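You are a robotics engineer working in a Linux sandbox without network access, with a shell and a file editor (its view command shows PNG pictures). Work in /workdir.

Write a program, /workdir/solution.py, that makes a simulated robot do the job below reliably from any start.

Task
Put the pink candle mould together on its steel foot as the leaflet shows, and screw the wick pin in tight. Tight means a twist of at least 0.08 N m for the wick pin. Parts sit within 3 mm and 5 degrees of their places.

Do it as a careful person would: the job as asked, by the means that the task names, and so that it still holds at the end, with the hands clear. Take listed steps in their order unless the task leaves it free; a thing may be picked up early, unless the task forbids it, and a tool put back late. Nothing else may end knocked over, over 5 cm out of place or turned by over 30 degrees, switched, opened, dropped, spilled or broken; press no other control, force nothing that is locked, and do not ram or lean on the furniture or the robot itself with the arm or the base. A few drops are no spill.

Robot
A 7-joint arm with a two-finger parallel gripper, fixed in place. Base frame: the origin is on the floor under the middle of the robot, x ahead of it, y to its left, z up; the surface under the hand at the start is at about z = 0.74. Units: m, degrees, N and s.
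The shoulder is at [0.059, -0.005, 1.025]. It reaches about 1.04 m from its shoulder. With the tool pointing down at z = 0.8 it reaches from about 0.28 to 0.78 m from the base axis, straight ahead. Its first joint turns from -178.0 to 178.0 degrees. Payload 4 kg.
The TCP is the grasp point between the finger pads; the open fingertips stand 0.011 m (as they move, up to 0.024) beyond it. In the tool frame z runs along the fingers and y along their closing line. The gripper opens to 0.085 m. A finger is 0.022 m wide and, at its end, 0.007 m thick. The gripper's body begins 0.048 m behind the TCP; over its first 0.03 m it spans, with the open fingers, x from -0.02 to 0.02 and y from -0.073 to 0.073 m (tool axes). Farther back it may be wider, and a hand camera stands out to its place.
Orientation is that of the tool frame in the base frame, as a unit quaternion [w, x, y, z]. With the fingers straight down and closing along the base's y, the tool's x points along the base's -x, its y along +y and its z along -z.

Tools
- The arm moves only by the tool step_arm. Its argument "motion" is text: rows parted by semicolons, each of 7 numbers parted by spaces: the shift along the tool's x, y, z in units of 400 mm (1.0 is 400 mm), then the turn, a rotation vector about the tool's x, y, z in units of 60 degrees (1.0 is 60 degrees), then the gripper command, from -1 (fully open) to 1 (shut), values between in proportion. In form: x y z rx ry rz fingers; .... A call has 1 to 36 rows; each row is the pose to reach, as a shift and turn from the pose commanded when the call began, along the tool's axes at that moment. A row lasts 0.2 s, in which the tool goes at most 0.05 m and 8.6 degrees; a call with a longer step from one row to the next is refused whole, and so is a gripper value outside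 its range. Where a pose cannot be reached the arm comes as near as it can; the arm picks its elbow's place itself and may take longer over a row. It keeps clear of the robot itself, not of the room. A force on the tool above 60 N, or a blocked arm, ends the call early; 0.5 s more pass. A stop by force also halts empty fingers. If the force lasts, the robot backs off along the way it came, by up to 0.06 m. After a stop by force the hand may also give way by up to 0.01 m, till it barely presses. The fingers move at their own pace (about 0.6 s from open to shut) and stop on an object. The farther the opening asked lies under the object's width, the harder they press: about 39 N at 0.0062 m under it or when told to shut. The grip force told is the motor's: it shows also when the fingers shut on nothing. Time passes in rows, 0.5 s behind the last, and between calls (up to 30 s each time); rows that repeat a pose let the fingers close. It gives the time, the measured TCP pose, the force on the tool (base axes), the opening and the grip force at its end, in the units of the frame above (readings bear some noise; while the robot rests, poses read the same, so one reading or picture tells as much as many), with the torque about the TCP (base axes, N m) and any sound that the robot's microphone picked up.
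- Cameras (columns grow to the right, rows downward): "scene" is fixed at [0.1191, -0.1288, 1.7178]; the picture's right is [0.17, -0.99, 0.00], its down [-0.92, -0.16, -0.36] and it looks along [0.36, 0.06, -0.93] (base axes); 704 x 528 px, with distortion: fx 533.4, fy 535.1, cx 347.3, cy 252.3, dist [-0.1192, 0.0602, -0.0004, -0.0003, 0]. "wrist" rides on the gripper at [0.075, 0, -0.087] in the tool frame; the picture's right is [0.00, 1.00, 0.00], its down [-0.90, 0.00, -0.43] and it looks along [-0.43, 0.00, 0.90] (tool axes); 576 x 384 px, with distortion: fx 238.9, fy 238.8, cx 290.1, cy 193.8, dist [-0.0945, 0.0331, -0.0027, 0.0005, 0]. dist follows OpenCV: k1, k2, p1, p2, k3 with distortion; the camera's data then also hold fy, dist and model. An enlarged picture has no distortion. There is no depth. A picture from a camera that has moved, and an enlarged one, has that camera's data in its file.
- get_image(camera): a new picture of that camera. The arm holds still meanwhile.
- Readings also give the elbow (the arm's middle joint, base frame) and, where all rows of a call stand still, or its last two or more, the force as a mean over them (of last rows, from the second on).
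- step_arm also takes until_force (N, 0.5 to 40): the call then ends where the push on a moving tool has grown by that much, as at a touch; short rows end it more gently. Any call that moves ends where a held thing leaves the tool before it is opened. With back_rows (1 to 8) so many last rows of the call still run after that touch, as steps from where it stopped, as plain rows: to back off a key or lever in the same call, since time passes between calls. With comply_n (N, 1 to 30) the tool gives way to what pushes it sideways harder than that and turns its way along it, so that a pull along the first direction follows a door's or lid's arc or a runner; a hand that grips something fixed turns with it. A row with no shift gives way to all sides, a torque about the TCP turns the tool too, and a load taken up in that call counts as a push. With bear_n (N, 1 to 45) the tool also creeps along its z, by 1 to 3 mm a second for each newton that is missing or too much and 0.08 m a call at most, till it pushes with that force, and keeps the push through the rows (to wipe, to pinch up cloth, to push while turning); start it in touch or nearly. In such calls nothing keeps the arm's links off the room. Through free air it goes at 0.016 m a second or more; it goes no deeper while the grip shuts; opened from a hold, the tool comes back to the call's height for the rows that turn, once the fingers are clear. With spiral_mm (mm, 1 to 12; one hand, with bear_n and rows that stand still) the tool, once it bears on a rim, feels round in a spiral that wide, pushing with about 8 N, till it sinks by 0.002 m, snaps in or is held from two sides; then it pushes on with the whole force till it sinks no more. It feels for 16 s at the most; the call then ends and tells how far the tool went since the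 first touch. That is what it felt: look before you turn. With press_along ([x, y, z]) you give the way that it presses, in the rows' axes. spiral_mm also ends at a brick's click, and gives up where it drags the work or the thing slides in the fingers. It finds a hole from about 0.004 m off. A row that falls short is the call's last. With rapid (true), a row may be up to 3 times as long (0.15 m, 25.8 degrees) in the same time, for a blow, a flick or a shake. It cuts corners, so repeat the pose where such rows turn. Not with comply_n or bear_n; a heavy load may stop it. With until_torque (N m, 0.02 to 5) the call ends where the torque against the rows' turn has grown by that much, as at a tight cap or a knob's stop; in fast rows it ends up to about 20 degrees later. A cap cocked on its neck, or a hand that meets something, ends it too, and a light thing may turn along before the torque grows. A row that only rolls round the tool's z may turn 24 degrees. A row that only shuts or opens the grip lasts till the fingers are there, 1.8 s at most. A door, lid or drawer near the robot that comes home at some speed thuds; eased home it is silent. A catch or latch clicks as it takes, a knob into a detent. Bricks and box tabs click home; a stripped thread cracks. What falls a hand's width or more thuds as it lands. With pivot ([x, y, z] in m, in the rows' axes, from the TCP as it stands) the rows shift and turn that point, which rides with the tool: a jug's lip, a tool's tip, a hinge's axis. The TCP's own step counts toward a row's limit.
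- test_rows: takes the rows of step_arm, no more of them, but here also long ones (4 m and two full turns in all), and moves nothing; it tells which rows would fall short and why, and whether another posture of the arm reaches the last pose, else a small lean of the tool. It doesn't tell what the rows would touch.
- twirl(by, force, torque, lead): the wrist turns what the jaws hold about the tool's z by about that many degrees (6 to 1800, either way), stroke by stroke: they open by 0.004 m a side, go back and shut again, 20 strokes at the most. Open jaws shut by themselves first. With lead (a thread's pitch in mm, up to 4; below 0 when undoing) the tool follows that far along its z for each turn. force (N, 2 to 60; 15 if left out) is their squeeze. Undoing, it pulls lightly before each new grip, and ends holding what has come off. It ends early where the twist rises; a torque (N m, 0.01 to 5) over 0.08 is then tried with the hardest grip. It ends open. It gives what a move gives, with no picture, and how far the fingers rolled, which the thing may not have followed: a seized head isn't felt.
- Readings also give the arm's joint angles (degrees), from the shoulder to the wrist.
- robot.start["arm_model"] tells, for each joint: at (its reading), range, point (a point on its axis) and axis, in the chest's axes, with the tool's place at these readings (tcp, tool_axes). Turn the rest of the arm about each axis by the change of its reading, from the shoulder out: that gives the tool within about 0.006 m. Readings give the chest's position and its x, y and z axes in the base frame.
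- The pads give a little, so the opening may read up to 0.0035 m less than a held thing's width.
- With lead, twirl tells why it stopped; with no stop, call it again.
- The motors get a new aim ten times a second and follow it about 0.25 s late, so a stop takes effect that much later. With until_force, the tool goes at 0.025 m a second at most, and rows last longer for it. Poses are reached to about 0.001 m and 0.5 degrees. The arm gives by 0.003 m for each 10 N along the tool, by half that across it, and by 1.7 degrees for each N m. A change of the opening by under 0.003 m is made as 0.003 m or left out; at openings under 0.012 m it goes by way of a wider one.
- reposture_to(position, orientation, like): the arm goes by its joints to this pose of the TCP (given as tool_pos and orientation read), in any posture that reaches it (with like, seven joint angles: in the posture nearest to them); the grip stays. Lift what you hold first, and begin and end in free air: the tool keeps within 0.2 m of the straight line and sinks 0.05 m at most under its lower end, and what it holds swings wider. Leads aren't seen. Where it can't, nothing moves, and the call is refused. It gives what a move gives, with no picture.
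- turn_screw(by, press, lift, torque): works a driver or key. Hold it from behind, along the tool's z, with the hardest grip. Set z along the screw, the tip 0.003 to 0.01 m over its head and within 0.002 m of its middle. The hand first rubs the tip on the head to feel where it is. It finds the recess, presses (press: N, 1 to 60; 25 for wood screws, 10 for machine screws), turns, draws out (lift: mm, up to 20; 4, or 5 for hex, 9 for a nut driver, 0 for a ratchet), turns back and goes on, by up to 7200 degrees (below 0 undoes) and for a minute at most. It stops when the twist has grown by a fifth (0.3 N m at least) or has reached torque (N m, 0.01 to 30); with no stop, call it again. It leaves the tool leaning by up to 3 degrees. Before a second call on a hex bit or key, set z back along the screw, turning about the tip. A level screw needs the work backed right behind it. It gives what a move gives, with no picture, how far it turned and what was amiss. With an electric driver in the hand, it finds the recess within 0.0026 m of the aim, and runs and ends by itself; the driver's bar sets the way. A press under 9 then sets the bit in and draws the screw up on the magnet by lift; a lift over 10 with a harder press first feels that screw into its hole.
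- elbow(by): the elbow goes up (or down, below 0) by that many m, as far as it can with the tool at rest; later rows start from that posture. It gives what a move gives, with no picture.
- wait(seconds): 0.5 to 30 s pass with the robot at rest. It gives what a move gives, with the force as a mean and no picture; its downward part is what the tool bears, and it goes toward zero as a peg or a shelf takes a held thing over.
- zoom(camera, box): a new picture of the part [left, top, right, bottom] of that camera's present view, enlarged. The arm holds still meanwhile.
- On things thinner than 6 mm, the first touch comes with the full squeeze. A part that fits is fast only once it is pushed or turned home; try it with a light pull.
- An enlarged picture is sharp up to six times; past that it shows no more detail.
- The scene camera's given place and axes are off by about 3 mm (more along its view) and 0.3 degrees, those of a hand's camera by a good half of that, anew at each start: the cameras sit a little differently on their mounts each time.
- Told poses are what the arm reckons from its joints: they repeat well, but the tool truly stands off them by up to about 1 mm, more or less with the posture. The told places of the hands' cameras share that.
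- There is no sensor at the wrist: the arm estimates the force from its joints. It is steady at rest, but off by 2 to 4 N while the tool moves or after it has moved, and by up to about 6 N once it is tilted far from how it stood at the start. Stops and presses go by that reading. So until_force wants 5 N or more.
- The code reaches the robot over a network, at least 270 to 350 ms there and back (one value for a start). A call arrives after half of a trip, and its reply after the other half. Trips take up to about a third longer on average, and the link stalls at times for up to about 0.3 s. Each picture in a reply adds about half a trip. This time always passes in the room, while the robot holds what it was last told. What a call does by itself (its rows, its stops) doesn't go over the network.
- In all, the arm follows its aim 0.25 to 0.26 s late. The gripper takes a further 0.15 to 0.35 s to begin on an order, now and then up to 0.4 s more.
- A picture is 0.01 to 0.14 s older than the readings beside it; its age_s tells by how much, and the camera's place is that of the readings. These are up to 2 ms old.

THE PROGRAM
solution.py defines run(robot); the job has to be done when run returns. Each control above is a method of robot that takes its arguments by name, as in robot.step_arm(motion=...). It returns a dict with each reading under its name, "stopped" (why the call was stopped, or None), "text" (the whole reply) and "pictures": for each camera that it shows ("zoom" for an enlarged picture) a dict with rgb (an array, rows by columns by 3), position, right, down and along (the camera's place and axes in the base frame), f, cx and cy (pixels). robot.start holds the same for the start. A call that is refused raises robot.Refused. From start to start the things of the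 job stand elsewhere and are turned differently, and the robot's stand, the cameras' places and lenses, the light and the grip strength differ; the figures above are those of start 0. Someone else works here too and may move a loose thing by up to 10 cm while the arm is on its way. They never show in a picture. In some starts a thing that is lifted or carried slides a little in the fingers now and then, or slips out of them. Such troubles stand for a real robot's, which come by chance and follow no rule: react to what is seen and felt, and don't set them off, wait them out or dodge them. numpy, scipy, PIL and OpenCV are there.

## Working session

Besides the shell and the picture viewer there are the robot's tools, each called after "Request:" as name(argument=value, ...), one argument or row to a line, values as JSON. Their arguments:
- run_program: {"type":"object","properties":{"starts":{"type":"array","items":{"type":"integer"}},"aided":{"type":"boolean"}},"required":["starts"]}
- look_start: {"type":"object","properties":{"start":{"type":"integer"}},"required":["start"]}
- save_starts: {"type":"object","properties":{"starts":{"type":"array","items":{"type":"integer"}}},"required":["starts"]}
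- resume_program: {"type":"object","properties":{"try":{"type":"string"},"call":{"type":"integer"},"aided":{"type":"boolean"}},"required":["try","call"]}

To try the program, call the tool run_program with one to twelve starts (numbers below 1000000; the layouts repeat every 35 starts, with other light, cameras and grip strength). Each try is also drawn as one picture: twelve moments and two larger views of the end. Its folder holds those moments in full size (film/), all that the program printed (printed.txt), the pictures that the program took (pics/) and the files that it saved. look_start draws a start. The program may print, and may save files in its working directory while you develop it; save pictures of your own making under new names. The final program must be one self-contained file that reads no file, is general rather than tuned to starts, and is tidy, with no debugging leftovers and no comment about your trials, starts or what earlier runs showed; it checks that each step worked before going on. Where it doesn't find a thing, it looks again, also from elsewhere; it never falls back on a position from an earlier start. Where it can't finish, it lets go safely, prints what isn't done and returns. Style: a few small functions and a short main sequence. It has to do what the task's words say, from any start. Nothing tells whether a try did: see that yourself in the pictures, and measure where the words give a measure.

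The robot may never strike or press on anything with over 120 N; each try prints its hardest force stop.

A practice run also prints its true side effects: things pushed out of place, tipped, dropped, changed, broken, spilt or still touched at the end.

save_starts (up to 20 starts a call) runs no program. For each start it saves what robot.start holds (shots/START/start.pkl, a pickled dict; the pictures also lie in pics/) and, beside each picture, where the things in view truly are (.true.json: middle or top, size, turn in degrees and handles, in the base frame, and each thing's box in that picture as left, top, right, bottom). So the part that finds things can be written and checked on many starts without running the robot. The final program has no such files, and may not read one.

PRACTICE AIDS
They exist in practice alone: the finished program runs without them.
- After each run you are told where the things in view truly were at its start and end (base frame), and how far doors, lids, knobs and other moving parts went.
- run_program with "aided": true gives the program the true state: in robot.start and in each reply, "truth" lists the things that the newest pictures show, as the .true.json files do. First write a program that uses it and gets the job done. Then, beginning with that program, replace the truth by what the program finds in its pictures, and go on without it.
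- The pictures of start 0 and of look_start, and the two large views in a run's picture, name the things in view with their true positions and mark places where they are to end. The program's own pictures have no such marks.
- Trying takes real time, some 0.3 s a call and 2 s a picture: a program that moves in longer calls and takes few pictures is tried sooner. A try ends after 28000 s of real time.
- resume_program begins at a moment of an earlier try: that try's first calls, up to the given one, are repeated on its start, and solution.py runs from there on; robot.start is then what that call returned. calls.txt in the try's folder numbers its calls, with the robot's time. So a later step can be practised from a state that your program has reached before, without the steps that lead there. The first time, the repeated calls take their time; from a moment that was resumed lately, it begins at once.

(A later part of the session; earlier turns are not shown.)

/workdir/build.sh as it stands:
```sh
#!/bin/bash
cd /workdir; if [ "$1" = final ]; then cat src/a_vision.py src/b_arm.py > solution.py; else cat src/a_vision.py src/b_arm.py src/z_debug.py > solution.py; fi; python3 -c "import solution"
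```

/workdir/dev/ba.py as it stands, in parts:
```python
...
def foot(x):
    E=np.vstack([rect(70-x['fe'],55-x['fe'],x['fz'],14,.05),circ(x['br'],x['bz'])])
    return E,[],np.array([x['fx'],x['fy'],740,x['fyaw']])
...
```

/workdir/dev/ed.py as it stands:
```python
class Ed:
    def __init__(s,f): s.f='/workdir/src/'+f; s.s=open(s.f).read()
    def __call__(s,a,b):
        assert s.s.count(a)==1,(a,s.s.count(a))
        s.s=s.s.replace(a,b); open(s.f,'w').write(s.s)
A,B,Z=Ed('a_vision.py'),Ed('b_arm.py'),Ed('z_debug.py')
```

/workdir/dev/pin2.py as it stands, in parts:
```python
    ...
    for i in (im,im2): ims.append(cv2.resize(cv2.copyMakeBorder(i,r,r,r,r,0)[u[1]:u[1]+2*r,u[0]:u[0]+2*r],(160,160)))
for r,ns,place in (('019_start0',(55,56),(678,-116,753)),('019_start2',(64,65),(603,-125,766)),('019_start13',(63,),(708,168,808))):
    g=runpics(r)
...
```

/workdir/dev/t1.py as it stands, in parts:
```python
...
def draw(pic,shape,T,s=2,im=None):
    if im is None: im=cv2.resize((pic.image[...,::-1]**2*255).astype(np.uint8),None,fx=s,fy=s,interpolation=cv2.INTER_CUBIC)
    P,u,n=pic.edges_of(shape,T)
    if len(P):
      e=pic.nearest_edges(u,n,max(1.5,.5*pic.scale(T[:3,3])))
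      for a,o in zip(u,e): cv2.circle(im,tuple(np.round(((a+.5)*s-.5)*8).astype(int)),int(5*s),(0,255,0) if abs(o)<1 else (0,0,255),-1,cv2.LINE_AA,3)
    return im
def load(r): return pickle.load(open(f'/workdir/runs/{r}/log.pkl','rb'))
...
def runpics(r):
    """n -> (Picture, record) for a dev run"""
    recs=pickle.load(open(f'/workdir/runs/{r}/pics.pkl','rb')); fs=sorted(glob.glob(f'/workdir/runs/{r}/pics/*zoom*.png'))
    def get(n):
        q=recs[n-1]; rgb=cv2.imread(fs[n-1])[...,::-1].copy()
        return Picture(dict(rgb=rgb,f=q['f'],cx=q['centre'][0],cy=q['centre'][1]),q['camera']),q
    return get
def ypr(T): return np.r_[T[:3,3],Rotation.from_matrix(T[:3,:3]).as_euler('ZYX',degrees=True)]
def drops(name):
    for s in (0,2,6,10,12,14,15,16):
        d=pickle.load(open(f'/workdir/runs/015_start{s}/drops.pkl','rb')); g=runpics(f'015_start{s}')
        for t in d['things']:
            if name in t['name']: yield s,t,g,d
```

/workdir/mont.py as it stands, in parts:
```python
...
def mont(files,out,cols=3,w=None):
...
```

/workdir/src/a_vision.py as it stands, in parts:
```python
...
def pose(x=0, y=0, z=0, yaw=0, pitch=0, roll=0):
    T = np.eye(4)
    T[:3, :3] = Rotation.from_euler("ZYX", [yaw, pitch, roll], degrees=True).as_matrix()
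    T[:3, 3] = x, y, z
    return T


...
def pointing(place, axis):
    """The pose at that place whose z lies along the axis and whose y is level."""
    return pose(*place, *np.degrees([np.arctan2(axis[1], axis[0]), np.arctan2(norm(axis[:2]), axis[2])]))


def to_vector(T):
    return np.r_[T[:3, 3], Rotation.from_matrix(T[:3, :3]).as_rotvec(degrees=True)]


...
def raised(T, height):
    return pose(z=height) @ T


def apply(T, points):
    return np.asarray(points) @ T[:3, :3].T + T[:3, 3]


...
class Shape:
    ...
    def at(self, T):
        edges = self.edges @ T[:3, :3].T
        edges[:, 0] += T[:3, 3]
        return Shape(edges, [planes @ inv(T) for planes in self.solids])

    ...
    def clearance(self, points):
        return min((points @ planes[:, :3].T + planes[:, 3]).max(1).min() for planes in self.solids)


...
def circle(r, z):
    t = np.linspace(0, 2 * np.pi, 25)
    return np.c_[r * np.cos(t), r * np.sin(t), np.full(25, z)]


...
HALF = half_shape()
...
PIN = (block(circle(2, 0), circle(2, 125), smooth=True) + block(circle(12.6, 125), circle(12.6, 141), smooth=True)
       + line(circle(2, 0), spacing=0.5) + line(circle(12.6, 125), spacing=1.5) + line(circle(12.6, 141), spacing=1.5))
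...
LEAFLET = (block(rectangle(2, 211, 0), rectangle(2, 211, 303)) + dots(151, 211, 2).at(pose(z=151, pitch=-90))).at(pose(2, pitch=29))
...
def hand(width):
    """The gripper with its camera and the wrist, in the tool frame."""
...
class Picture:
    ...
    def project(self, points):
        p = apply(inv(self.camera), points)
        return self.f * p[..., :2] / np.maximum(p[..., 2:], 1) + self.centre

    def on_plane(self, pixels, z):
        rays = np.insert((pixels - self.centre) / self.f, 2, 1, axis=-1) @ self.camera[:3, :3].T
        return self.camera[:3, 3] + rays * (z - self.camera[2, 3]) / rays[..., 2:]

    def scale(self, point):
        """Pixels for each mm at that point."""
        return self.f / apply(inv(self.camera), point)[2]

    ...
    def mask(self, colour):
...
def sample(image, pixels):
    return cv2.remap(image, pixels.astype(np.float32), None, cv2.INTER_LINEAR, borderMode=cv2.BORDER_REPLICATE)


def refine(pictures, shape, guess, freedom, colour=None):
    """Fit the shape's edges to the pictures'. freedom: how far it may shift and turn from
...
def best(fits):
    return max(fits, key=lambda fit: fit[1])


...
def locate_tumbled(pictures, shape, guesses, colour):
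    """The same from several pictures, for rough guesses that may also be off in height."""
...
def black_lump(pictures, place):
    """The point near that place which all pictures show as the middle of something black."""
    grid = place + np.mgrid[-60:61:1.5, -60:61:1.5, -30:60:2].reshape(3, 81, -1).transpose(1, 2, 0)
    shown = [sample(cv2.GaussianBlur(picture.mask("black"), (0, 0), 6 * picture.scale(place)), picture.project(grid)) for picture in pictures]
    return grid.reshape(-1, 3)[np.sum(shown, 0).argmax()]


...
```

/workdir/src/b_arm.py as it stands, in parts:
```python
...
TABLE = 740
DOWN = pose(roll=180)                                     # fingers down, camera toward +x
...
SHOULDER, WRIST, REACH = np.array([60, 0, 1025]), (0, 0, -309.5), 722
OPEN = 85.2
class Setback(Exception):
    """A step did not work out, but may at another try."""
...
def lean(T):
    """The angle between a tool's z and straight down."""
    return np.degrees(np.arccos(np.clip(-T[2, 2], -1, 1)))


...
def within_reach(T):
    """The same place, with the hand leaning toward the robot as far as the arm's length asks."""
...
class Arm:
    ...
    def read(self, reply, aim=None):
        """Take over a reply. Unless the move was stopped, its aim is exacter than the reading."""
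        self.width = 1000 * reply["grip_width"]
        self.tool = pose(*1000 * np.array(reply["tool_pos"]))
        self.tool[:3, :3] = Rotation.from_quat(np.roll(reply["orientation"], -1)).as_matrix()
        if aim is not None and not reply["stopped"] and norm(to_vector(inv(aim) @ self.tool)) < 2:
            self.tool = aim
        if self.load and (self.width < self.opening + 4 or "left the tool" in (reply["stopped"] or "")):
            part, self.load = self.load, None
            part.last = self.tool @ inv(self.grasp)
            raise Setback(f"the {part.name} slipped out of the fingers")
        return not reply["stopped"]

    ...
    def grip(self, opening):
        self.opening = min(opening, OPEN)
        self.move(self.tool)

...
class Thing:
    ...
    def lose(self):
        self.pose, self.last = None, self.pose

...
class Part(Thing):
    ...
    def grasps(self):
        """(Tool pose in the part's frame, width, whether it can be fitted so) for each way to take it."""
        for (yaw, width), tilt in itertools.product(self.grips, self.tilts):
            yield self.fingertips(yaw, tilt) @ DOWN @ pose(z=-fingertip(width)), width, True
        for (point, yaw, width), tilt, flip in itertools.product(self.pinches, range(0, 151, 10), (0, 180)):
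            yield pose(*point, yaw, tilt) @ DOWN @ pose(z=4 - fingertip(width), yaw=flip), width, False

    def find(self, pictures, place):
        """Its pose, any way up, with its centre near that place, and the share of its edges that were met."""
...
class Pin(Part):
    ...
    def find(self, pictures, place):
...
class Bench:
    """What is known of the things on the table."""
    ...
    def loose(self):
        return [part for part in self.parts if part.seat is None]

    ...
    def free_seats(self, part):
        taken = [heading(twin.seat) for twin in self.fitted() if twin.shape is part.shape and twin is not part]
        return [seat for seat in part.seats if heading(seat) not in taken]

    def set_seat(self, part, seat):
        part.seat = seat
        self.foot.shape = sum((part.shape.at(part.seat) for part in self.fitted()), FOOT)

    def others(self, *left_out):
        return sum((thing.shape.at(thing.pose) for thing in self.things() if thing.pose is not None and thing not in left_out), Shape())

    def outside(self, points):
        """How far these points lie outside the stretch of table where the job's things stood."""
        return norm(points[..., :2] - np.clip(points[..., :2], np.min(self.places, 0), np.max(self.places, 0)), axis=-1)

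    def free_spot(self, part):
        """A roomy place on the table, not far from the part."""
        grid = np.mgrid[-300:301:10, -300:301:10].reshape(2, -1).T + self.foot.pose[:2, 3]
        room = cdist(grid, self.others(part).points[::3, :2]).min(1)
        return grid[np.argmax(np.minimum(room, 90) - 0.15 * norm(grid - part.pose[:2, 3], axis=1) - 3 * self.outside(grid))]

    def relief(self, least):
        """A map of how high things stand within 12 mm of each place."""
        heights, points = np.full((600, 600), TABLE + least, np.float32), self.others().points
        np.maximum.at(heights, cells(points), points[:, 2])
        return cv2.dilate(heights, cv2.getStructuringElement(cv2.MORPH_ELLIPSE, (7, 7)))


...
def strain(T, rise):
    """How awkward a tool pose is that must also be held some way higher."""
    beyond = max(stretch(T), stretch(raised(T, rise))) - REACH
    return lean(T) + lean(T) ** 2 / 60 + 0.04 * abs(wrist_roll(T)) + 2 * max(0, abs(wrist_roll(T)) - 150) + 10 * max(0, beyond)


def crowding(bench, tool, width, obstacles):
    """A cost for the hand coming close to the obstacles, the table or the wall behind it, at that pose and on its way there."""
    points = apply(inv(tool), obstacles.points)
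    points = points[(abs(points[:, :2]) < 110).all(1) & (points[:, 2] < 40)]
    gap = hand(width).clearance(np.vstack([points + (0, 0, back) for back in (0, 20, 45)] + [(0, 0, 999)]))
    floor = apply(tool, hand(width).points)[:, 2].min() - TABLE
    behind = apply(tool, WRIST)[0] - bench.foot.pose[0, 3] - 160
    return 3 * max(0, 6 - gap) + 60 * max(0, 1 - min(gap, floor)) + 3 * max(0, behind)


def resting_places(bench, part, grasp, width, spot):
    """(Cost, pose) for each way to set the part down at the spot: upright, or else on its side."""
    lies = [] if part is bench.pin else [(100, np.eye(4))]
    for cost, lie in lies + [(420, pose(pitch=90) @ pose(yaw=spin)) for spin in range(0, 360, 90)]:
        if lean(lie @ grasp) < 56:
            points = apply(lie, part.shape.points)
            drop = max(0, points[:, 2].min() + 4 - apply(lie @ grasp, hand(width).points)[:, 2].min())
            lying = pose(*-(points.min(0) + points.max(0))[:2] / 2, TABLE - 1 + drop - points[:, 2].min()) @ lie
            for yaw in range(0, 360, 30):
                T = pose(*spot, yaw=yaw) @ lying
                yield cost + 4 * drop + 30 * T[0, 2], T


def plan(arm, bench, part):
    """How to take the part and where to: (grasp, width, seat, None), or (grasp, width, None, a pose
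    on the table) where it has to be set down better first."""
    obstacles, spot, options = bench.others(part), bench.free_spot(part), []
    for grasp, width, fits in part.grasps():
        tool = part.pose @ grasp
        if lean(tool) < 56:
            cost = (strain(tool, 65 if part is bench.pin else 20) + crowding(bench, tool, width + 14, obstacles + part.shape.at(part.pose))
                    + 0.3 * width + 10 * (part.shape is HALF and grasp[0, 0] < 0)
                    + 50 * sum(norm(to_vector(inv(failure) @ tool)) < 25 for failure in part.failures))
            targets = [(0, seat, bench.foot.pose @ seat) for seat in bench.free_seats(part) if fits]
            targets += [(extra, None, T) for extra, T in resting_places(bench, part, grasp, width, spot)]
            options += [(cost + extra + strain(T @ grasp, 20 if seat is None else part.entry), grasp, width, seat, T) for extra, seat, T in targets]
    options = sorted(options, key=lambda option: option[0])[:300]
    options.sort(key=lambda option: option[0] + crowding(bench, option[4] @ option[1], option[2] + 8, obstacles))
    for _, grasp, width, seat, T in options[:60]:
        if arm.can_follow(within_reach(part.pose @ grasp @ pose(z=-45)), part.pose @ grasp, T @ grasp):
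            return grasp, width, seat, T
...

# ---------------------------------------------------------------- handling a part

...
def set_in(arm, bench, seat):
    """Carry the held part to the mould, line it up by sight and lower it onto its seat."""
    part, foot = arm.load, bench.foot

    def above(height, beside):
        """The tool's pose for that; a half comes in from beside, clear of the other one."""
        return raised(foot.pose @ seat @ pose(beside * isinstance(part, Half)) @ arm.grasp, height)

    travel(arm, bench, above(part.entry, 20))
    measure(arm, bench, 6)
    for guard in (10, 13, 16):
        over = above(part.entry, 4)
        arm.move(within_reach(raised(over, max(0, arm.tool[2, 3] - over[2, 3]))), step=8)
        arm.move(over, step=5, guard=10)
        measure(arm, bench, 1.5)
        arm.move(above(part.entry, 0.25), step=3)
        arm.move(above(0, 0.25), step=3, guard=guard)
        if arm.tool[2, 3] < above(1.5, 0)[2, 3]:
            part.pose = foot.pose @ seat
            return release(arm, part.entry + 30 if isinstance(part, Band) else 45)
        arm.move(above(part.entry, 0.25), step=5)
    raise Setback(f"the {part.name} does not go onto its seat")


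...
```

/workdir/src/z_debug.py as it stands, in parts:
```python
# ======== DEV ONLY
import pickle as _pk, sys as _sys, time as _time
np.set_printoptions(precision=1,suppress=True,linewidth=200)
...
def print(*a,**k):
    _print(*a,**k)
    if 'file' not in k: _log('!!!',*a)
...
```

View /tmp/m.jpg

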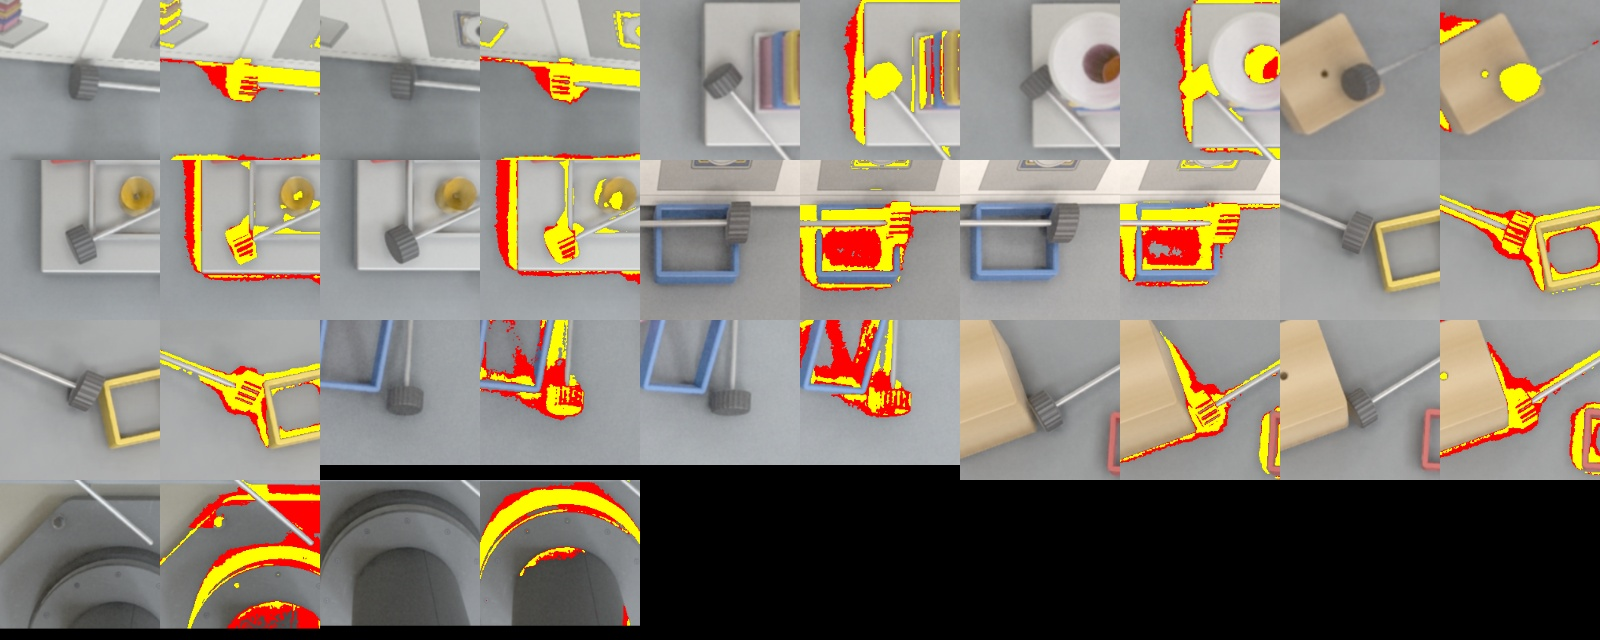

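```bash
cd /workdir/dev; cat > e21.py <<'EOF'
from ed import *
A('''def black_lump(pictures, place):
    """The point near that place which all pictures show as the middle of something black."""
    grid = place + np.mgrid[-60:61:1.5, -60:61:1.5, -30:60:2].reshape(3, 81, -1).transpose(1, 2, 0)
    shown = [sample(cv2.GaussianBlur(picture.mask("black"), (0, 0), 6 * picture.scale(place)), picture.project(grid)) for picture in pictures]
    return grid.reshape(-1, 3)[np.sum(shown, 0).argmax()]
''','''def darkest_point(pictures, place):
    """The point near that place which the pictures agree on as the middle of something black."""
    grid, brightness = place + np.mgrid[-60:61:1.5, -60:61:1.5, -15:60:2].reshape(3, 81, -1).transpose(1, 2, 0), 0
    for picture in pictures:
        blurred = cv2.GaussianBlur(np.minimum(picture.hsv[..., 2], np.quantile(picture.hsv[..., 2], 0.3)), (0, 0), 5 * picture.scale(place))
        brightness += sample(blurred, picture.project(grid))
    return grid.reshape(-1, 3)[brightness.argmin()]
''')
B('black_lump(','darkest_point(')
EOF
python3 e21.py; cd ..; cat src/a_vision.py src/b_arm.py > dev/core.py; cd dev; cat > pin1.py <<'EOF'
import t1; from t1 import runpics,draw,ypr,drops,mont,time,cv2,np
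from core import *
import core
t1.Picture=Picture
pin=Pin(); ims=[]
for r,ns,place in (('019_start0',(55,56,50),(678,-116,766)),('019_start2',(64,65,61),(610,-120,766)),('019_start13',(63,64,62),(730,190,766)),('019_start13',(73,74,70),(715,180,830))):
    g=runpics(r); ps=[g(n)[0] for n in ns]; t=time.time()
    T,s=pin.find(ps,np.array(place,float)); print(r,round(s,2),ypr(T),'knob',apply(T,pin.centre),darkest_point(ps,np.array(place,float)),round(time.time()-t,1))
L=list(drops('wick'))
for a,b in zip(L[::2],L[1::2]):
    s,t,g,d=a; c=np.array(t['centre'])*1000; ps=[g(t['n'])[0],g(b[1]['n'])[0]]; p=ps[0]
    v=cv2.blur(p.hsv[...,2],(35,35)); m=np.ones_like(v); cv2.circle(m,tuple(p.project(c).astype(int)),int(80*p.scale(c)),0,-1); k=np.unravel_index((v+m).argmin(),v.shape); place=p.on_plane(np.array(k[::-1],float),766)
    T,sh=pin.find(ps,place); print(s,round(sh,2),ypr(T),'err',apply(T,(0,0,70.5))-c,apply(T,pin.centre)-darkest_point(ps,place))
EOF
python3 pin1.py
```

```text
019_start0 0.41 [ 665.28 -247.53  744.17   84.43   86.96    0.  ] knob [ 678.17 -115.34  751.22] [ 681. -113.  751.] 0.4
019_start2 0.37 [ 505.12 -210.8   738.4    42.25   81.4     0.  ] knob [ 602.46 -122.38  758.28] [ 604. -120.  757.] 0.3
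019_start13 0.53 [754.    64.75 739.52 114.02  58.71  -0.  ] knob [707.74 168.57 808.6 ] [709.  170.5 807. ] 0.4
019_start13 0.5 [753.27  64.36 741.11 113.45  58.72   0.  ] knob [708.03 168.64 810.16] [710.5 169.5 815. ] 0.4
0 0.4 [ 580.49 -215.4   770.28  -65.95   88.56 -180.  ] err [2.76 0.96 1.5 ] [-1.79 -0.48 -0.07]
2 0.14 [ 532.48  244.25  735.78 -172.79   77.25   -0.  ] err [  84.26 -576.38  743.34] [-1.59  0.09  0.14]
6 0.18 [771.42 -95.97 759.55  83.32  87.22 180.  ] err [-2.78  6.09  2.13] [ 1.49 -3.21  0.1 ]
10 0.34 [ 750.78  -71.44  745.33 -115.85   87.98   -0.  ] err [-3.94  0.15 -0.18] [ 0.37 -3.87 -0.97]
12 0.24 [ 713.44 -220.58  750.79  172.06   89.45    0.  ] err [-0.38  0.17  3.47] [-2.49 -2.42  1.07]
14 0.36 [720.63 -48.99 753.82 118.15  84.19  -0.  ] err [-2.46  1.85 12.95] [-0.45 -2.08 -1.72]
15 0.05 [380.23 149.04 834.51 -22.    79.98 180.  ] err [ 104.86 -326.95  814.24] [0.26 0.81 0.36]
16 0.14 [ 275.31 -122.89  767.31  -89.71   83.27 -180.  ] err [-72.05 -38.87  17.04] [-1.12 -0.5   0.71]
```

```bash
cd /workdir/dev; cat >> pin1.py <<'EOF'
    if s in (0,10,12,14):
        for p in ps:
            im=draw(p,PIN,T,s=2.5); u=(p.project(apply(T,(0,0,75)))*2.5).astype(int); r=int(85*p.scale(c)*2.5)
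            ims.append(cv2.resize(cv2.copyMakeBorder(im,r,r,r,r,0)[u[1]:u[1]+2*r,u[0]:u[0]+2*r],(400,400),interpolation=cv2.INTER_AREA)); print(p.scale(c))
mont(ims,'/tmp/m.jpg',4)
EOF
python3 pin1.py | grep -v "\["
```

```text
1.7091159654354189
1.709931940899774
1.711773561230814
1.6773368225870724
1.6967467883409646
1.6874129890251066
1.759160786632165
1.745176464161872
```

View /tmp/m.jpg

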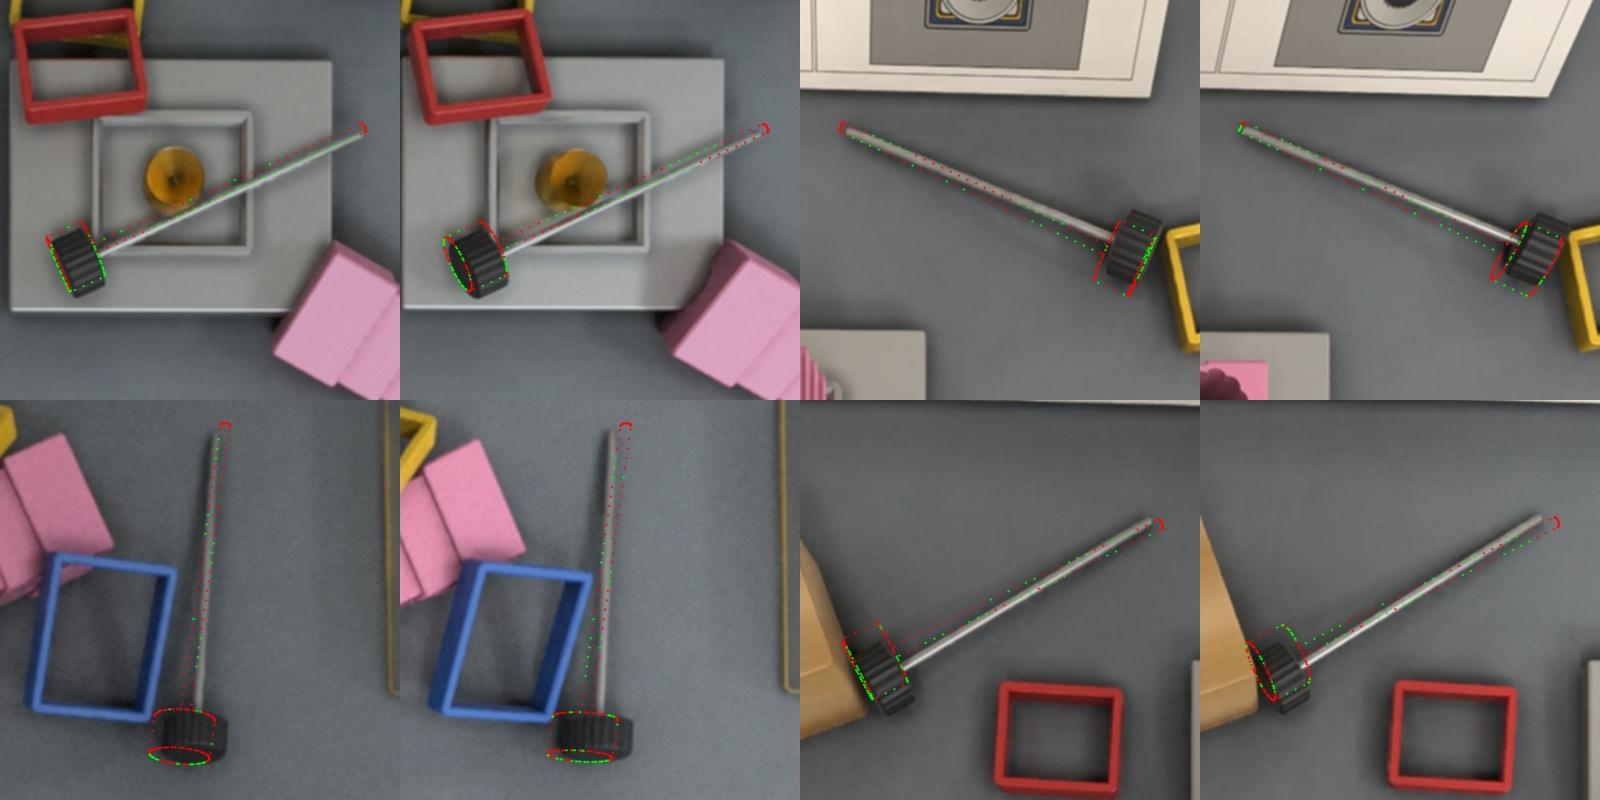

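```bash
cd /workdir/dev; cat > e22.py <<'EOF'
from ed import *
A('''def locate_tumbled(pictures, shape, guesses, colour):''','''def locate_tumbled(pictures, shape, guesses, nudge, colour):''')
A('''itertools.product((-5, 0, 5), repeat=3)''','''itertools.product((-nudge, 0, nudge), repeat=3)''')
B('''guesses, self.colour)
        return found @ centred''','''guesses, 5, self.colour)
        return found @ centred''')
B('''        found, share = best(refine(pictures, PIN.at(centred), pointing(knob, axis), (3, 3, 3, 3, 3, 0.01)) for axis in axes)
''','''        found, share = locate_tumbled(pictures, PIN.at(centred), [pointing(knob, axis) for axis in axes], 2, self.colour)
''')
EOF
python3 e22.py; cd ..; cat src/a_vision.py src/b_arm.py > dev/core.py; cd dev; python3 pin1.py | grep "\["
```

```text
019_start0 0.51 [ 666.06 -250.43  740.04   85.12   84.29    0.  ] knob [ 677.32 -118.57  753.27] [ 681. -113.  751.] 4.3
019_start2 0.53 [ 507.15 -213.21  739.09   42.28   78.87    0.  ] knob [ 603.7  -125.42  764.78] [ 604. -120.  757.] 4.1
019_start13 0.53 [753.91  64.8  739.69 114.01  58.63   0.  ] knob [707.69 168.53 808.92] [709.  170.5 807. ] 4.1
019_start13 0.51 [753.7   64.01 741.75 113.64  59.21   0.  ] knob [707.89 168.68 809.83] [710.5 169.5 815. ] 4.0
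0 0.46 [ 579.9  -215.14  774.78  -64.68   86.27  180.  ] err [0.81 0.45 3.2 ] [-4.96 -1.68 -0.86]
2 0.13 [ 530.92  256.1   717.62 -172.36   76.32   -0.  ] err [  83.03 -565.01  726.28] [ -2.53  11.03 -15.94]
6 0.34 [768.1  -96.37 753.11 -97.41  81.12  -0.  ] err [-6.89  6.56  9.99] [-3.32 -1.98 20.65]
10 0.54 [ 749.6   -73.07  743.95 -112.45   88.46   -0.  ] err [-1.32 -3.21 -2.14] [ 6.37 -8.76 -3.46]
12 0.44 [ 713.85 -218.56  745.39  175.07   86.05    0.  ] err [-0.22 -1.52  2.24] [-2.55 -7.38  3.55]
14 0.49 [727.18 -44.7  744.68 123.35  84.09   0.  ] err [-1.37  2.88  3.94] [ -4.21  -3.94 -10.63]
15 0.24 [354.09 127.41 802.44 -33.08  86.76 180.  ] err [  84.11 -336.17  790.46] [-15.71   2.6  -16.07]
16 0.16 [ 266.18 -152.44  736.42  -87.06   83.33  180.  ] err [-84.41 -68.51 -13.77] [-16.35 -30.21 -30.03]
```

```bash
cd /workdir/dev; cat > e23.py <<'EOF'
from ed import *
s=B.s
def between(a,b): i=s.index(a); return s[i:s.index(b,i)]
B(between('    def free_spot(self','    def relief'),'''    def free_spots(self, part):
        """A few roomy places on the table, within easy reach and not far from the part."""
        grid = np.mgrid[-300:301:10, -300:301:10].reshape(2, -1).T + self.foot.pose[:2, 3]
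        merit = (np.minimum(cdist(grid, self.others(part).points[::3, :2]).min(1), 90) - 3 * self.outside(grid)
                 - 0.1 * norm(grid - part.pose[:2, 3], axis=1) - 0.2 * abs(norm(grid, axis=1) - 580))
        for _ in range(3):
            spot = grid[merit.argmax()]
            merit[norm(grid - spot, axis=1) < 100] = -np.inf
            yield spot

''')
B(between('def crowding(','# ---------------------------------------------------------------- handling'),'''def crowding(bench, tool, width, obstacles):
    """A cost for the hand coming close to the obstacles, the table or the wall behind it, at that pose and on its way there."""
    points, body = apply(inv(tool), obstacles.points), apply(tool, hand(width).points)
    points = points[(abs(points[:, :2]) < 110).all(1) & (points[:, 2] < 40)]
    gap = hand(width).clearance(np.vstack([points + (0, 0, back) for back in (0, 20, 45)] + [(0, 0, 999)]))
    if bench.leaflet.pose is not None:
        gap = min(gap, LEAFLET.clearance(apply(inv(bench.leaflet.pose), body)))
    behind = apply(tool, WRIST)[0] - bench.foot.pose[0, 3] - 160
    return 3 * max(0, 6 - gap) + 150 * max(0, 1 - min(gap, body[:, 2].min() - TABLE)) + 3 * max(0, behind)


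def resting_places(bench, part, obstacles):
    """(Cost, pose) for the ways to set the part down, upright or else on its side, by how well it can be taken from there."""
    righting = [(grasp, width) for grasp, width, fits in part.grasps() if lean(grasp) < 56 and (fits or part is not bench.pin)]
    lies = [(250, pose(pitch=90) @ pose(yaw=spin)) for spin in range(0, 360, 90)] + [(100, np.eye(4))] * (part is not bench.pin)
    for (cost, lie), spot, yaw in itertools.product(lies, bench.free_spots(part), range(0, 360, 30)):
        points = apply(lie, part.shape.points)
        T = pose(*spot, TABLE - 1, yaw) @ pose(*-(points.min(0) + points.max(0))[:2] / 2, -points[:, 2].min()) @ lie
        room = cdist(apply(T, part.shape.points[::8])[:, :2], obstacles.points[::3, :2]).min()
        tools = sorted([(T @ grasp, width) for grasp, width in righting if lean(T @ grasp) < 56], key=lambda way: strain(way[0], 20))
        if room > 12 and tools:
            yield cost + min(strain(tool, 20) + crowding(bench, tool, width + 14, obstacles) for tool, width in tools[:6]), T


def plan(arm, bench, part):
    """How to take the part and where to: the grasp, its width, the seat (None where the
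    part has to be set down better first), and the pose in which it is to be let go."""
    obstacles, options = bench.others(part), []
    rests, with_part = list(resting_places(bench, part, obstacles)), obstacles + part.shape.at(part.pose)
    for grasp, width, fits in part.grasps():
        tool = part.pose @ grasp
        if lean(tool) < 56:
            cost = (strain(tool, 65 if part is bench.pin else 20) + crowding(bench, tool, width + 14, with_part)
                    + 0.3 * width + 10 * (part.shape is HALF and grasp[0, 0] < 0)
                    + 100 * sum(norm(to_vector(inv(failure) @ tool)) < 25 for failure in part.failures))
            for seat in bench.free_seats(part) if fits else []:
                options.append((cost + strain(bench.foot.pose @ seat @ grasp, part.entry), grasp, width, seat, bench.foot.pose @ seat))
            for extra, T in rests:
                if lean(T @ grasp) < 56:
                    drop = max(0, TABLE + 3 - apply(T @ grasp, hand(width).points)[:, 2].min())
                    options.append((cost + extra + 4 * drop + strain(T @ grasp, 20), grasp, width, None, raised(T, drop)))
    options = sorted(options, key=lambda option: option[0])[:300]
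    options.sort(key=lambda option: option[0] + crowding(bench, option[4] @ option[1], option[2] + 8, obstacles))
    for _, grasp, width, seat, T in options[:60]:
        if arm.can_follow(within_reach(part.pose @ grasp @ pose(z=-45)), part.pose @ grasp, T @ grasp):
            return grasp, width, seat, T
    part.lose()
    raise Setback(f"there is no way to take the {part.name}")


''')
B('self.width < self.opening + 4 or','self.width < self.opening + 2 or')
B('self.opening = min(opening, OPEN)','self.opening = np.clip(opening, 0, OPEN)')
B('''    for guard in (10, 13, 16):
''','''    for guard in (10, 15, 20):
''')
B('''        if arm.tool[2, 3] < above(1.5, 0)[2, 3]:
            part.pose = foot.pose @ seat
''','''        short = arm.tool[2, 3] - above(0, 0)[2, 3]
        if short < 1.5 or (short < 20 and guard == 20 and isinstance(part, (Band, Pin))):   # these can drop the last bit
            part.pose = foot.pose @ seat
''')
EOF
python3 e23.py; cd ..; cat src/a_vision.py src/b_arm.py > dev/core.py; cd dev; cat > pl1.py <<'EOF'
import t1,sys,pickle,warnings; warnings.simplefilter('ignore'); from t1 import ypr,time,np
from core import *
np.set_printoptions(precision=0,suppress=True)
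def benchof(r,n):
    recs=pickle.load(open(f'/workdir/runs/{r}/pics.pkl','rb')); b=Bench()
    for t,(name,p,last,seat) in zip([b.foot,b.stand,b.leaflet]+b.parts,recs[n-1]['state']):
        t.pose,t.last=p,last
        if seat is not None: b.set_seat(t,seat)
    b.places=[p[:2,3] for nm,p,l,s in recs[9]['state'] if p is not None and nm not in('leaflet','wick pin')]
    return b
class FA:
    def can_follow(s,*g): return True
def chain(b,part):
    for _ in range(4):
        t=time.time(); g,w,seat,T=plan(FA(),b,part); tool=part.pose@g
        print('  ',part.name,ypr(part.pose),'grasp',ypr(g@DOWN),w,'lean',round(lean(tool)),round(lean(T@g)),'crowd',round(crowding(b,tool,w+14,b.others(part))),'seat' if seat is not None else ypr(T),f'{time.time()-t:.1f}s')
        if seat is not None: return
        part.pose=raised(T,1)
if __name__=='__main__':
    for r,n,T in (('019_start0',55,pose(666.06,-250.43,740.9,85.12,84.6)),('019_start2',64,pose(507.15,-213.21,740,42.28,78.87)),('019_start13',63,pose(753.91,64.8,740,114.01,58.63))):
        b=benchof(r,n); b.pin.pose=T; print(r); chain(b,b.pin)
    recs=pickle.load(open('/workdir/runs/019_start7/pics.pkl','rb'))
    n=max(q['n'] for q in recs if any(s[0]=='mould half' and s[1] is not None and abs(s[1][2,2])<.5 for s in q['state']))
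    b=benchof('019_start7',n); print('start7'); chain(b,b.loose()[0])
    b=benchof('019_start2',10)
    for p in b.parts: chain(b,p)
EOF
python3 pl1.py
```

```text
019_start0
   wick pin [ 666. -250.  741.   85.   85.    0.] grasp [-19.   5. 105. 165.  90.   0.] 4 lean 16 15 crowd 6 [650.  15. 752. 180.  90.   0.] 6.3s
   wick pin [650.  15. 753. 180.  90.   0.] grasp [-15.  -0. 146. 180.  40.  -0.] 25 lean 50 40 crowd 0 seat 5.3s
019_start2
   wick pin [ 507. -213.  740.   42.   79.    0.] grasp [-15.  -0. 146. 180.  40.  -0.] 25 lean 39 40 crowd 7 seat 6.8s
019_start13
   wick pin [754.  65. 740. 114.  59.  -0.] grasp [-12.  -0. 147. 180.  30.  -0.] 25 lean 29 30 crowd 0 seat 4.6s
start7
   mould half [ 748. -200.  741.  137.  -90.  -47.] grasp [  31.    0.   15.   -0.  -80. -180.] 50 lean 10 10 crowd 0 [ 687. -262.  739.  -90.  -90.    0.] 2.1s
   mould half [ 687. -262.  740.  -90.  -90.    0.] grasp [25.  0. 31.  0. 40. -0.] 50 lean 50 40 crowd 0 [ 560. -123.  739.  -60.    0.    0.] 2.0s
   mould half [ 560. -123.  740.  -60.    0.    0.] grasp [12.  0. 95.  0.  0. -0.] 35 lean 0 0 crowd 0 seat 1.6s
   mould half [ 612. -358.  740. -168.   -0.    0.] grasp [12.  0. 95.  0.  0. -0.] 35 lean 0 0 crowd 0 seat 1.5s
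   mould half [670.  20. 740. -86.  -0.  -0.] grasp [12.  0. 95.  0.  0. -0.] 35 lean 0 0 crowd 0 seat 1.6s
   blue band [479. -50. 740.  75.  -0.  -0.] grasp [  0.  -0.  21. -90.   0.  -0.] 62 lean 0 0 crowd 0 seat 2.1s
   yellow band [ 685. -325.  740.  134.    0.    0.] grasp [ -0.  -0.  24. 180.   0.  -0.] 49.0 lean 0 0 crowd 0 seat 2.5s
   red band [ 476. -175.  740.   47.    0.   -0.] grasp [  0.  -0.  23. -90.   0.  -0.] 52 lean 0 0 crowd 0 seat 2.4sTraceback (most recent call last):
  File "/workdir/dev/pl1.py", line 26, in <module>
    for p in b.parts: chain(b,p)
                      ~~~~~^^^^^
  File "/workdir/dev/pl1.py", line 15, in chain
    t=time.time(); g,w,seat,T=plan(FA(),b,part); tool=part.pose@g
                              ~~~~^^^^^^^^^^^^^
  File "/workdir/dev/core.py", line 912, in plan
    rests, with_part = list(resting_places(bench, part, obstacles)), obstacles + part.shape.at(part.pose)
                       ~~~~^^^^^^^^^^^^^^^^^^^^^^^^^^^^^^^^^^^^^^^^
  File "/workdir/dev/core.py", line 899, in resting_places
    for (cost, lie), spot, yaw in itertools.product(lies, bench.free_spots(part), range(0, 360, 30)):
                                  ~~~~~~~~~~~~~~~~~^^^^^^^^^^^^^^^^^^^^^^^^^^^^^^^^^^^^^^^^^^^^^^^^^
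  File "/workdir/dev/core.py", line 671, in free_spots
    - 0.1 * norm(grid - part.pose[:2, 3], axis=1) - 0.2 * abs(norm(grid, axis=1) - 580))
                        ~~~~~~~~~^^^^^^^
TypeError: 'NoneType' object is not subscriptable
```

```bash
cd /workdir; sed -i "s/^_SEED,_RANGE,_WHICH=.*/_SEED,_RANGE,_WHICH=1,(70,380),('pin',)/; s/^_FAULT=.*/_FAULT=1/" src/z_debug.py; sed -i 's/^import pickle as _pk, sys as _sys, time as _time/import pickle as _pk, sys as _sys, time as _time, warnings as _w; _w.simplefilter("ignore",UserWarning)/' src/z_debug.py; ./build.sh
```

```text
(no output)
```

Request:
run_program(
  starts=[0,2,13,3,6,8],
)

```text
start 0: the program ran to its end; ended at 816 s after 270 calls; force stops 0; side effects: none; picture: runs/020_start0/film.png
truly, at the start (base frame, m): pink mould half middle [0.4, -0.163, 0.786], turned 120.0 degrees; pink mould half middle [0.482, 0.026, 0.786], turned 70.0 degrees; blue mould band middle [0.587, 0.006, 0.746], turned 82.0 degrees; yellow mould band middle [0.425, -0.062, 0.746], turned 59.0 degrees; red mould band middle [0.415, -0.31, 0.746], turned 11.0 degrees; mould funnel middle [0.514, -0.301, 0.754], turned -43.0 degrees; wick pin middle [0.57, 0.128, 0.82], turned 14.0 degrees; pin stand middle [0.569, 0.129, 0.767], turned -76.0 degrees
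truly, at the end (base frame, m): pink mould half middle [0.558, -0.121, 0.802], turned 90.0 degrees; pink mould half middle [0.558, -0.15, 0.802], turned -90.0 degrees; blue mould band middle [0.558, -0.135, 0.792], turned 90.0 degrees; yellow mould band middle [0.558, -0.135, 0.812], turned 90.0 degrees; red mould band middle [0.558, -0.135, 0.832], turned 90.0 degrees; mould funnel middle [0.558, -0.135, 0.854], turned -90.0 degrees; wick pin middle [0.558, -0.135, 0.828], turned 86.0 degrees; steel mould foot middle [0.558, -0.135, 0.757], turned -90.0 degrees; leaflet middle [0.793, -0.055, 0.873], turned -95.0 degrees; pin stand middle [0.569, 0.129, 0.767], turned -76.0 degrees; clear ribboned lid middle [0.61, -0.462, 0.767], turned 1.0 degrees; orange hexagon wax melt middle [0.453, -0.5, 0.751], turned -73.0 degrees
Trying again: the funnel slipped out of the fingers.
Trying again: the wick pin slipped out of the fingers.
Trying again: the fingers missed the wick pin.
Trying again: the arm was stopped on its way.
Trying again: the wick pin does not sit right.
Trying again: the wick pin is not where it was.
The mould is together and the wick pin is tight.

start 2: the program ran to its end; ended at 2075 s after 615 calls; force stops 0; side effects: none; picture: runs/020_start2/film.png
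truly, at the start (base frame, m): pink mould half middle [0.597, -0.36, 0.786], turned -169.0 degrees; pink mould half middle [0.672, 0.006, 0.786], turned -86.0 degrees; blue mould band middle [0.48, -0.05, 0.746], turned 75.0 degrees; yellow mould band middle [0.684, -0.325, 0.746], turned 134.0 degrees; red mould band middle [0.476, -0.174, 0.746], turned -133.0 degrees; mould funnel middle [0.453, -0.295, 0.754], turned 126.0 degrees; wick pin middle [0.564, 0.056, 0.82], turned -27.0 degrees
truly, at the end (base frame, m): pink mould half middle [0.608, -0.199, 0.802], turned -90.0 degrees; pink mould half middle [0.666, -0.026, 0.752], turned 0.0 degrees; blue mould band middle [0.48, -0.05, 0.746], turned 75.0 degrees; yellow mould band middle [0.684, -0.325, 0.746], turned 134.0 degrees; red mould band middle [0.476, -0.174, 0.746], turned -133.0 degrees; mould funnel middle [0.453, -0.295, 0.754], turned 126.0 degrees; wick pin middle [0.564, 0.056, 0.82], turned -27.0 degrees; pin stand middle [0.565, 0.058, 0.767], turned -117.0 degrees; steel mould foot middle [0.608, -0.185, 0.757], turned -90.0 degrees; leaflet middle [0.875, -0.195, 0.873], turned -90.0 degrees
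Trying again: the mould half slipped out of the fingers.
Stopped: there were too many setbacks. Not done: fitting the mould half, fitting the blue band, fitting the yellow band, fitting the red band, fitting the funnel, fitting the wick pin, tightening the wick pin.

start 13: the program ran to its end; ended at 3428 s after 978 calls; force stops 0; side effects: sm pin on the floor; picture: runs/020_start13/film.png
truly, at the start (base frame, m): pink mould half middle [0.761, -0.187, 0.786], turned 56.0 degrees; pink mould half middle [0.609, 0.232, 0.786], turned 33.0 degrees; blue mould band middle [0.518, 0.158, 0.746], turned -34.0 degrees; yellow mould band middle [0.651, -0.172, 0.746], turned 53.0 degrees; red mould band middle [0.53, 0.045, 0.746], turned -150.0 degrees; mould funnel middle [0.561, -0.19, 0.754], turned 125.0 degrees; wick pin middle [0.717, 0.191, 0.82], turned 29.0 degrees; steel mould foot middle [0.658, -0.035, 0.757], turned -90.0 degrees; pin stand middle [0.716, 0.192, 0.767], turned -61.0 degrees
truly, at the end (base frame, m): pink mould half middle [0.658, -0.02, 0.802], turned 91.0 degrees; pink mould half middle [0.658, -0.049, 0.802], turned -89.0 degrees; blue mould band middle [0.657, -0.035, 0.792], turned -89.0 degrees; yellow mould band middle [0.657, -0.035, 0.812], turned 91.0 degrees; red mould band middle [0.657, -0.034, 0.832], turned 91.0 degrees; mould funnel middle [0.657, -0.035, 0.854], turned 90.0 degrees
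Trying again: the red band is not where it was.
Trying again: the wick pin slipped out of the fingers.
Trying again: the wick pin is not where it was.
Trying again: the fingers missed the wick pin.
Trying again: the fingers missed the wick pin.
Trying again: the fingers missed the wick pin.
Trying again: the fingers missed the wick pin.
Trying again: the fingers missed the wick pin.
Stopped: the wick pin is not to be seen. Not done: fitting the wick pin, tightening the wick pin.

start 3: the program ran to its end; ended at 1739 s after 549 calls; force stops 2, the hardest at 72 N; side effects: none; picture: runs/020_start3/film.png
truly, at the start (base frame, m): pink mould half middle [0.661, -0.15, 0.786], turned -45.0 degrees; pink mould half middle [0.693, 0.152, 0.786], turned 42.0 degrees; blue mould band middle [0.542, 0.15, 0.746], turned 0.0 degrees; yellow mould band middle [0.457, -0.234, 0.746], turned -9.0 degrees; red mould band middle [0.457, 0.138, 0.746], turned 136.0 degrees; mould funnel middle [0.482, -0.055, 0.754], turned -120.0 degrees; wick pin middle [0.539, 0.245, 0.82], turned 25.0 degrees; pin stand middle [0.538, 0.246, 0.767], turned -65.0 degrees
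truly, at the end (base frame, m): pink mould half middle [0.609, 0.03, 0.802], turned 90.0 degrees; pink mould half middle [0.609, 0.001, 0.802], turned -90.0 degrees; blue mould band middle [0.609, 0.015, 0.792], turned 90.0 degrees; yellow mould band middle [0.609, 0.015, 0.812], turned 90.0 degrees; red mould band middle [0.609, 0.015, 0.832], turned 90.0 degrees; mould funnel middle [0.609, 0.015, 0.854], turned -89.0 degrees; wick pin middle [0.694, 0.059, 0.81], turned -90.0 degrees; leaflet middle [0.871, 0.01, 0.873], turned -86.0 degrees; steel mould foot middle [0.608, 0.015, 0.757], turned -90.0 degrees; pin stand middle [0.538, 0.246, 0.767], turned -65.0 degrees; clear ribboned lid middle [0.66, -0.312, 0.767], turned 1.0 degrees
Trying again: the mould half slipped out of the fingers.
Trying again: the wick pin slipped out of the fingers.
Trying again: the wick pin is not where it was.
Trying again: the wick pin is not where it was.
Trying again: the wick pin is not where it was.
Trying again: the wick pin is not where it was.
Trying again: the wick pin is not where it was.
Trying again: the wick pin is not where it was.
Trying again: the wick pin is not where it was.
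Trying again: the wick pin is not where it was.
Trying again: the wick pin is not where it was.
Trying again: the wick pin is not where it was.
Trying again: the wick pin is not where it was.
Trying again: the wick pin is not where it was.
Trying again: the wick pin is not where it was.
Trying again: the wick pin is not where it was.
Trying again: the wick pin is not where it was.
Trying again: the wick pin is not where it was.
Trying again: the wick pin is not where it was.
Trying again: the wick pin is not where it was.
Trying again: the fingers missed the wick pin.
Trying again: the wick pin is not where it was.
Trying again: the wick pin is not where it was.
Trying again: the fingers missed the wick pin.
Stopped: there were too many setbacks. Not done: fitting the wick pin, tightening the wick pin.

start 6: the program ran to its end; ended at 2050 s after 817 calls; force stops 0; side effects: none; picture: runs/020_start6/film.png
truly, at the start (base frame, m): pink mould half middle [0.52, 0.005, 0.786], turned -6.0 degrees; pink mould half middle [0.719, 0.158, 0.786], turned -155.0 degrees; blue mould band middle [0.461, 0.148, 0.746], turned -24.0 degrees; yellow mould band middle [0.526, -0.231, 0.746], turned -70.0 degrees; red mould band middle [0.724, 0.039, 0.746], turned 6.0 degrees; mould funnel middle [0.719, -0.097, 0.754], turned -133.0 degrees; wick pin middle [0.56, 0.177, 0.82], turned -13.0 degrees; steel mould foot middle [0.608, -0.085, 0.757], turned -90.0 degrees
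truly, at the end (base frame, m): pink mould half middle [0.609, -0.099, 0.802], turned -90.0 degrees; pink mould half middle [0.609, -0.07, 0.802], turned 90.0 degrees; blue mould band middle [0.609, -0.084, 0.792], turned -90.0 degrees; yellow mould band middle [0.609, -0.084, 0.812], turned -90.0 degrees; red mould band middle [0.609, -0.085, 0.832], turned -90.0 degrees; mould funnel middle [0.609, -0.085, 0.854], turned -90.0 degrees; wick pin middle [0.608, -0.085, 0.828], turned 77.0 degrees; steel mould foot middle [0.608, -0.085, 0.757], turned -90.0 degrees; leaflet middle [0.882, -0.085, 0.873], turned -90.0 degrees; pin stand middle [0.56, 0.179, 0.767], turned -103.0 degrees; clear ribboned lid middle [0.66, -0.412, 0.767], turned 1.0 degrees; orange hexagon wax melt middle [0.503, -0.45, 0.751], turned -73.0 degrees
Trying again: the yellow band is not where it was.
Trying again: the wick pin slipped out of the fingers.
Trying again: the fingers missed the wick pin.
Trying again: the arm was stopped on its way.
Trying again: the fingers missed the wick pin.
Trying again: the fingers missed the wick pin.
Trying again: there is no way to take the wick pin.
Trying again: there is no way to take the wick pin.
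Trying again: there is no way to take the wick pin.
The mould is together and the wick pin is tight.

start 8: the program ran to its end; ended at 4681 s after 1342 calls; force stops 10, the hardest at 66 N; side effects: none; picture: runs/020_start8/film.png
truly, at the start (base frame, m): pink mould half middle [0.814, -0.298, 0.786], turned 174.0 degrees; pink mould half middle [0.587, -0.255, 0.786], turned -58.0 degrees; blue mould band middle [0.566, 0.002, 0.746], turned -107.0 degrees; yellow mould band middle [0.672, -0.285, 0.746], turned 176.0 degrees; red mould band middle [0.52, -0.165, 0.746], turned -68.0 degrees; mould funnel middle [0.514, -0.378, 0.754], turned 103.0 degrees; wick pin middle [0.661, 0.139, 0.82], turned 1.0 degrees; steel mould foot middle [0.658, -0.135, 0.757], turned -90.0 degrees
truly, at the end (base frame, m): pink mould half middle [0.658, -0.121, 0.802], turned 89.0 degrees; pink mould half middle [0.658, -0.15, 0.802], turned -91.0 degrees; blue mould band middle [0.658, -0.135, 0.792], turned -91.0 degrees; yellow mould band middle [0.658, -0.135, 0.812], turned 89.0 degrees; red mould band middle [0.658, -0.135, 0.832], turned -91.0 degrees; mould funnel middle [0.557, -0.133, 0.754], turned 91.0 degrees; wick pin middle [0.75, -0.106, 0.81], turned 169.0 degrees; leaflet middle [0.873, -0.032, 0.873], turned -78.0 degrees; steel mould foot middle [0.658, -0.135, 0.757], turned -90.0 degrees; pin stand middle [0.66, 0.14, 0.767], turned -89.0 degrees; clear ribboned lid middle [0.71, -0.462, 0.767], turned 1.0 degrees
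Trying again: the yellow band is not where it was.
Trying again: the wick pin slipped out of the fingers.
Trying again: the wick pin is not where it was.
Trying again: the fingers missed the wick pin.
Trying again: the fingers missed the wick pin.
Trying again: the fingers missed the wick pin.
Trying again: the fingers missed the wick pin.
Trying again: the fingers missed the wick pin.
Trying again: the wick pin is not where it was.
Trying again: the wick pin is not where it was.
Trying again: the fingers missed the wick pin.
Trying again: the fingers missed the wick pin.
Trying again: the wick pin is not where it was.
Trying again: the fingers missed the wick pin.
Trying again: the fingers missed the wick pin.
Trying again: the fingers missed the wick pin.
Trying again: the fingers missed the wick pin.
Trying again: the fingers missed the wick pin.
Trying again: the wick pin is not where it was.
Trying again: the fingers missed the wick pin.
Trying again: the fingers missed the wick pin.
Trying again: the fingers missed the wick pin.
Trying again: the fingers missed the wick pin.
Trying again: the wick pin is not where it was.
Stopped: there were too many setbacks. Not done: fitting the wick pin, tightening the wick pin.
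```

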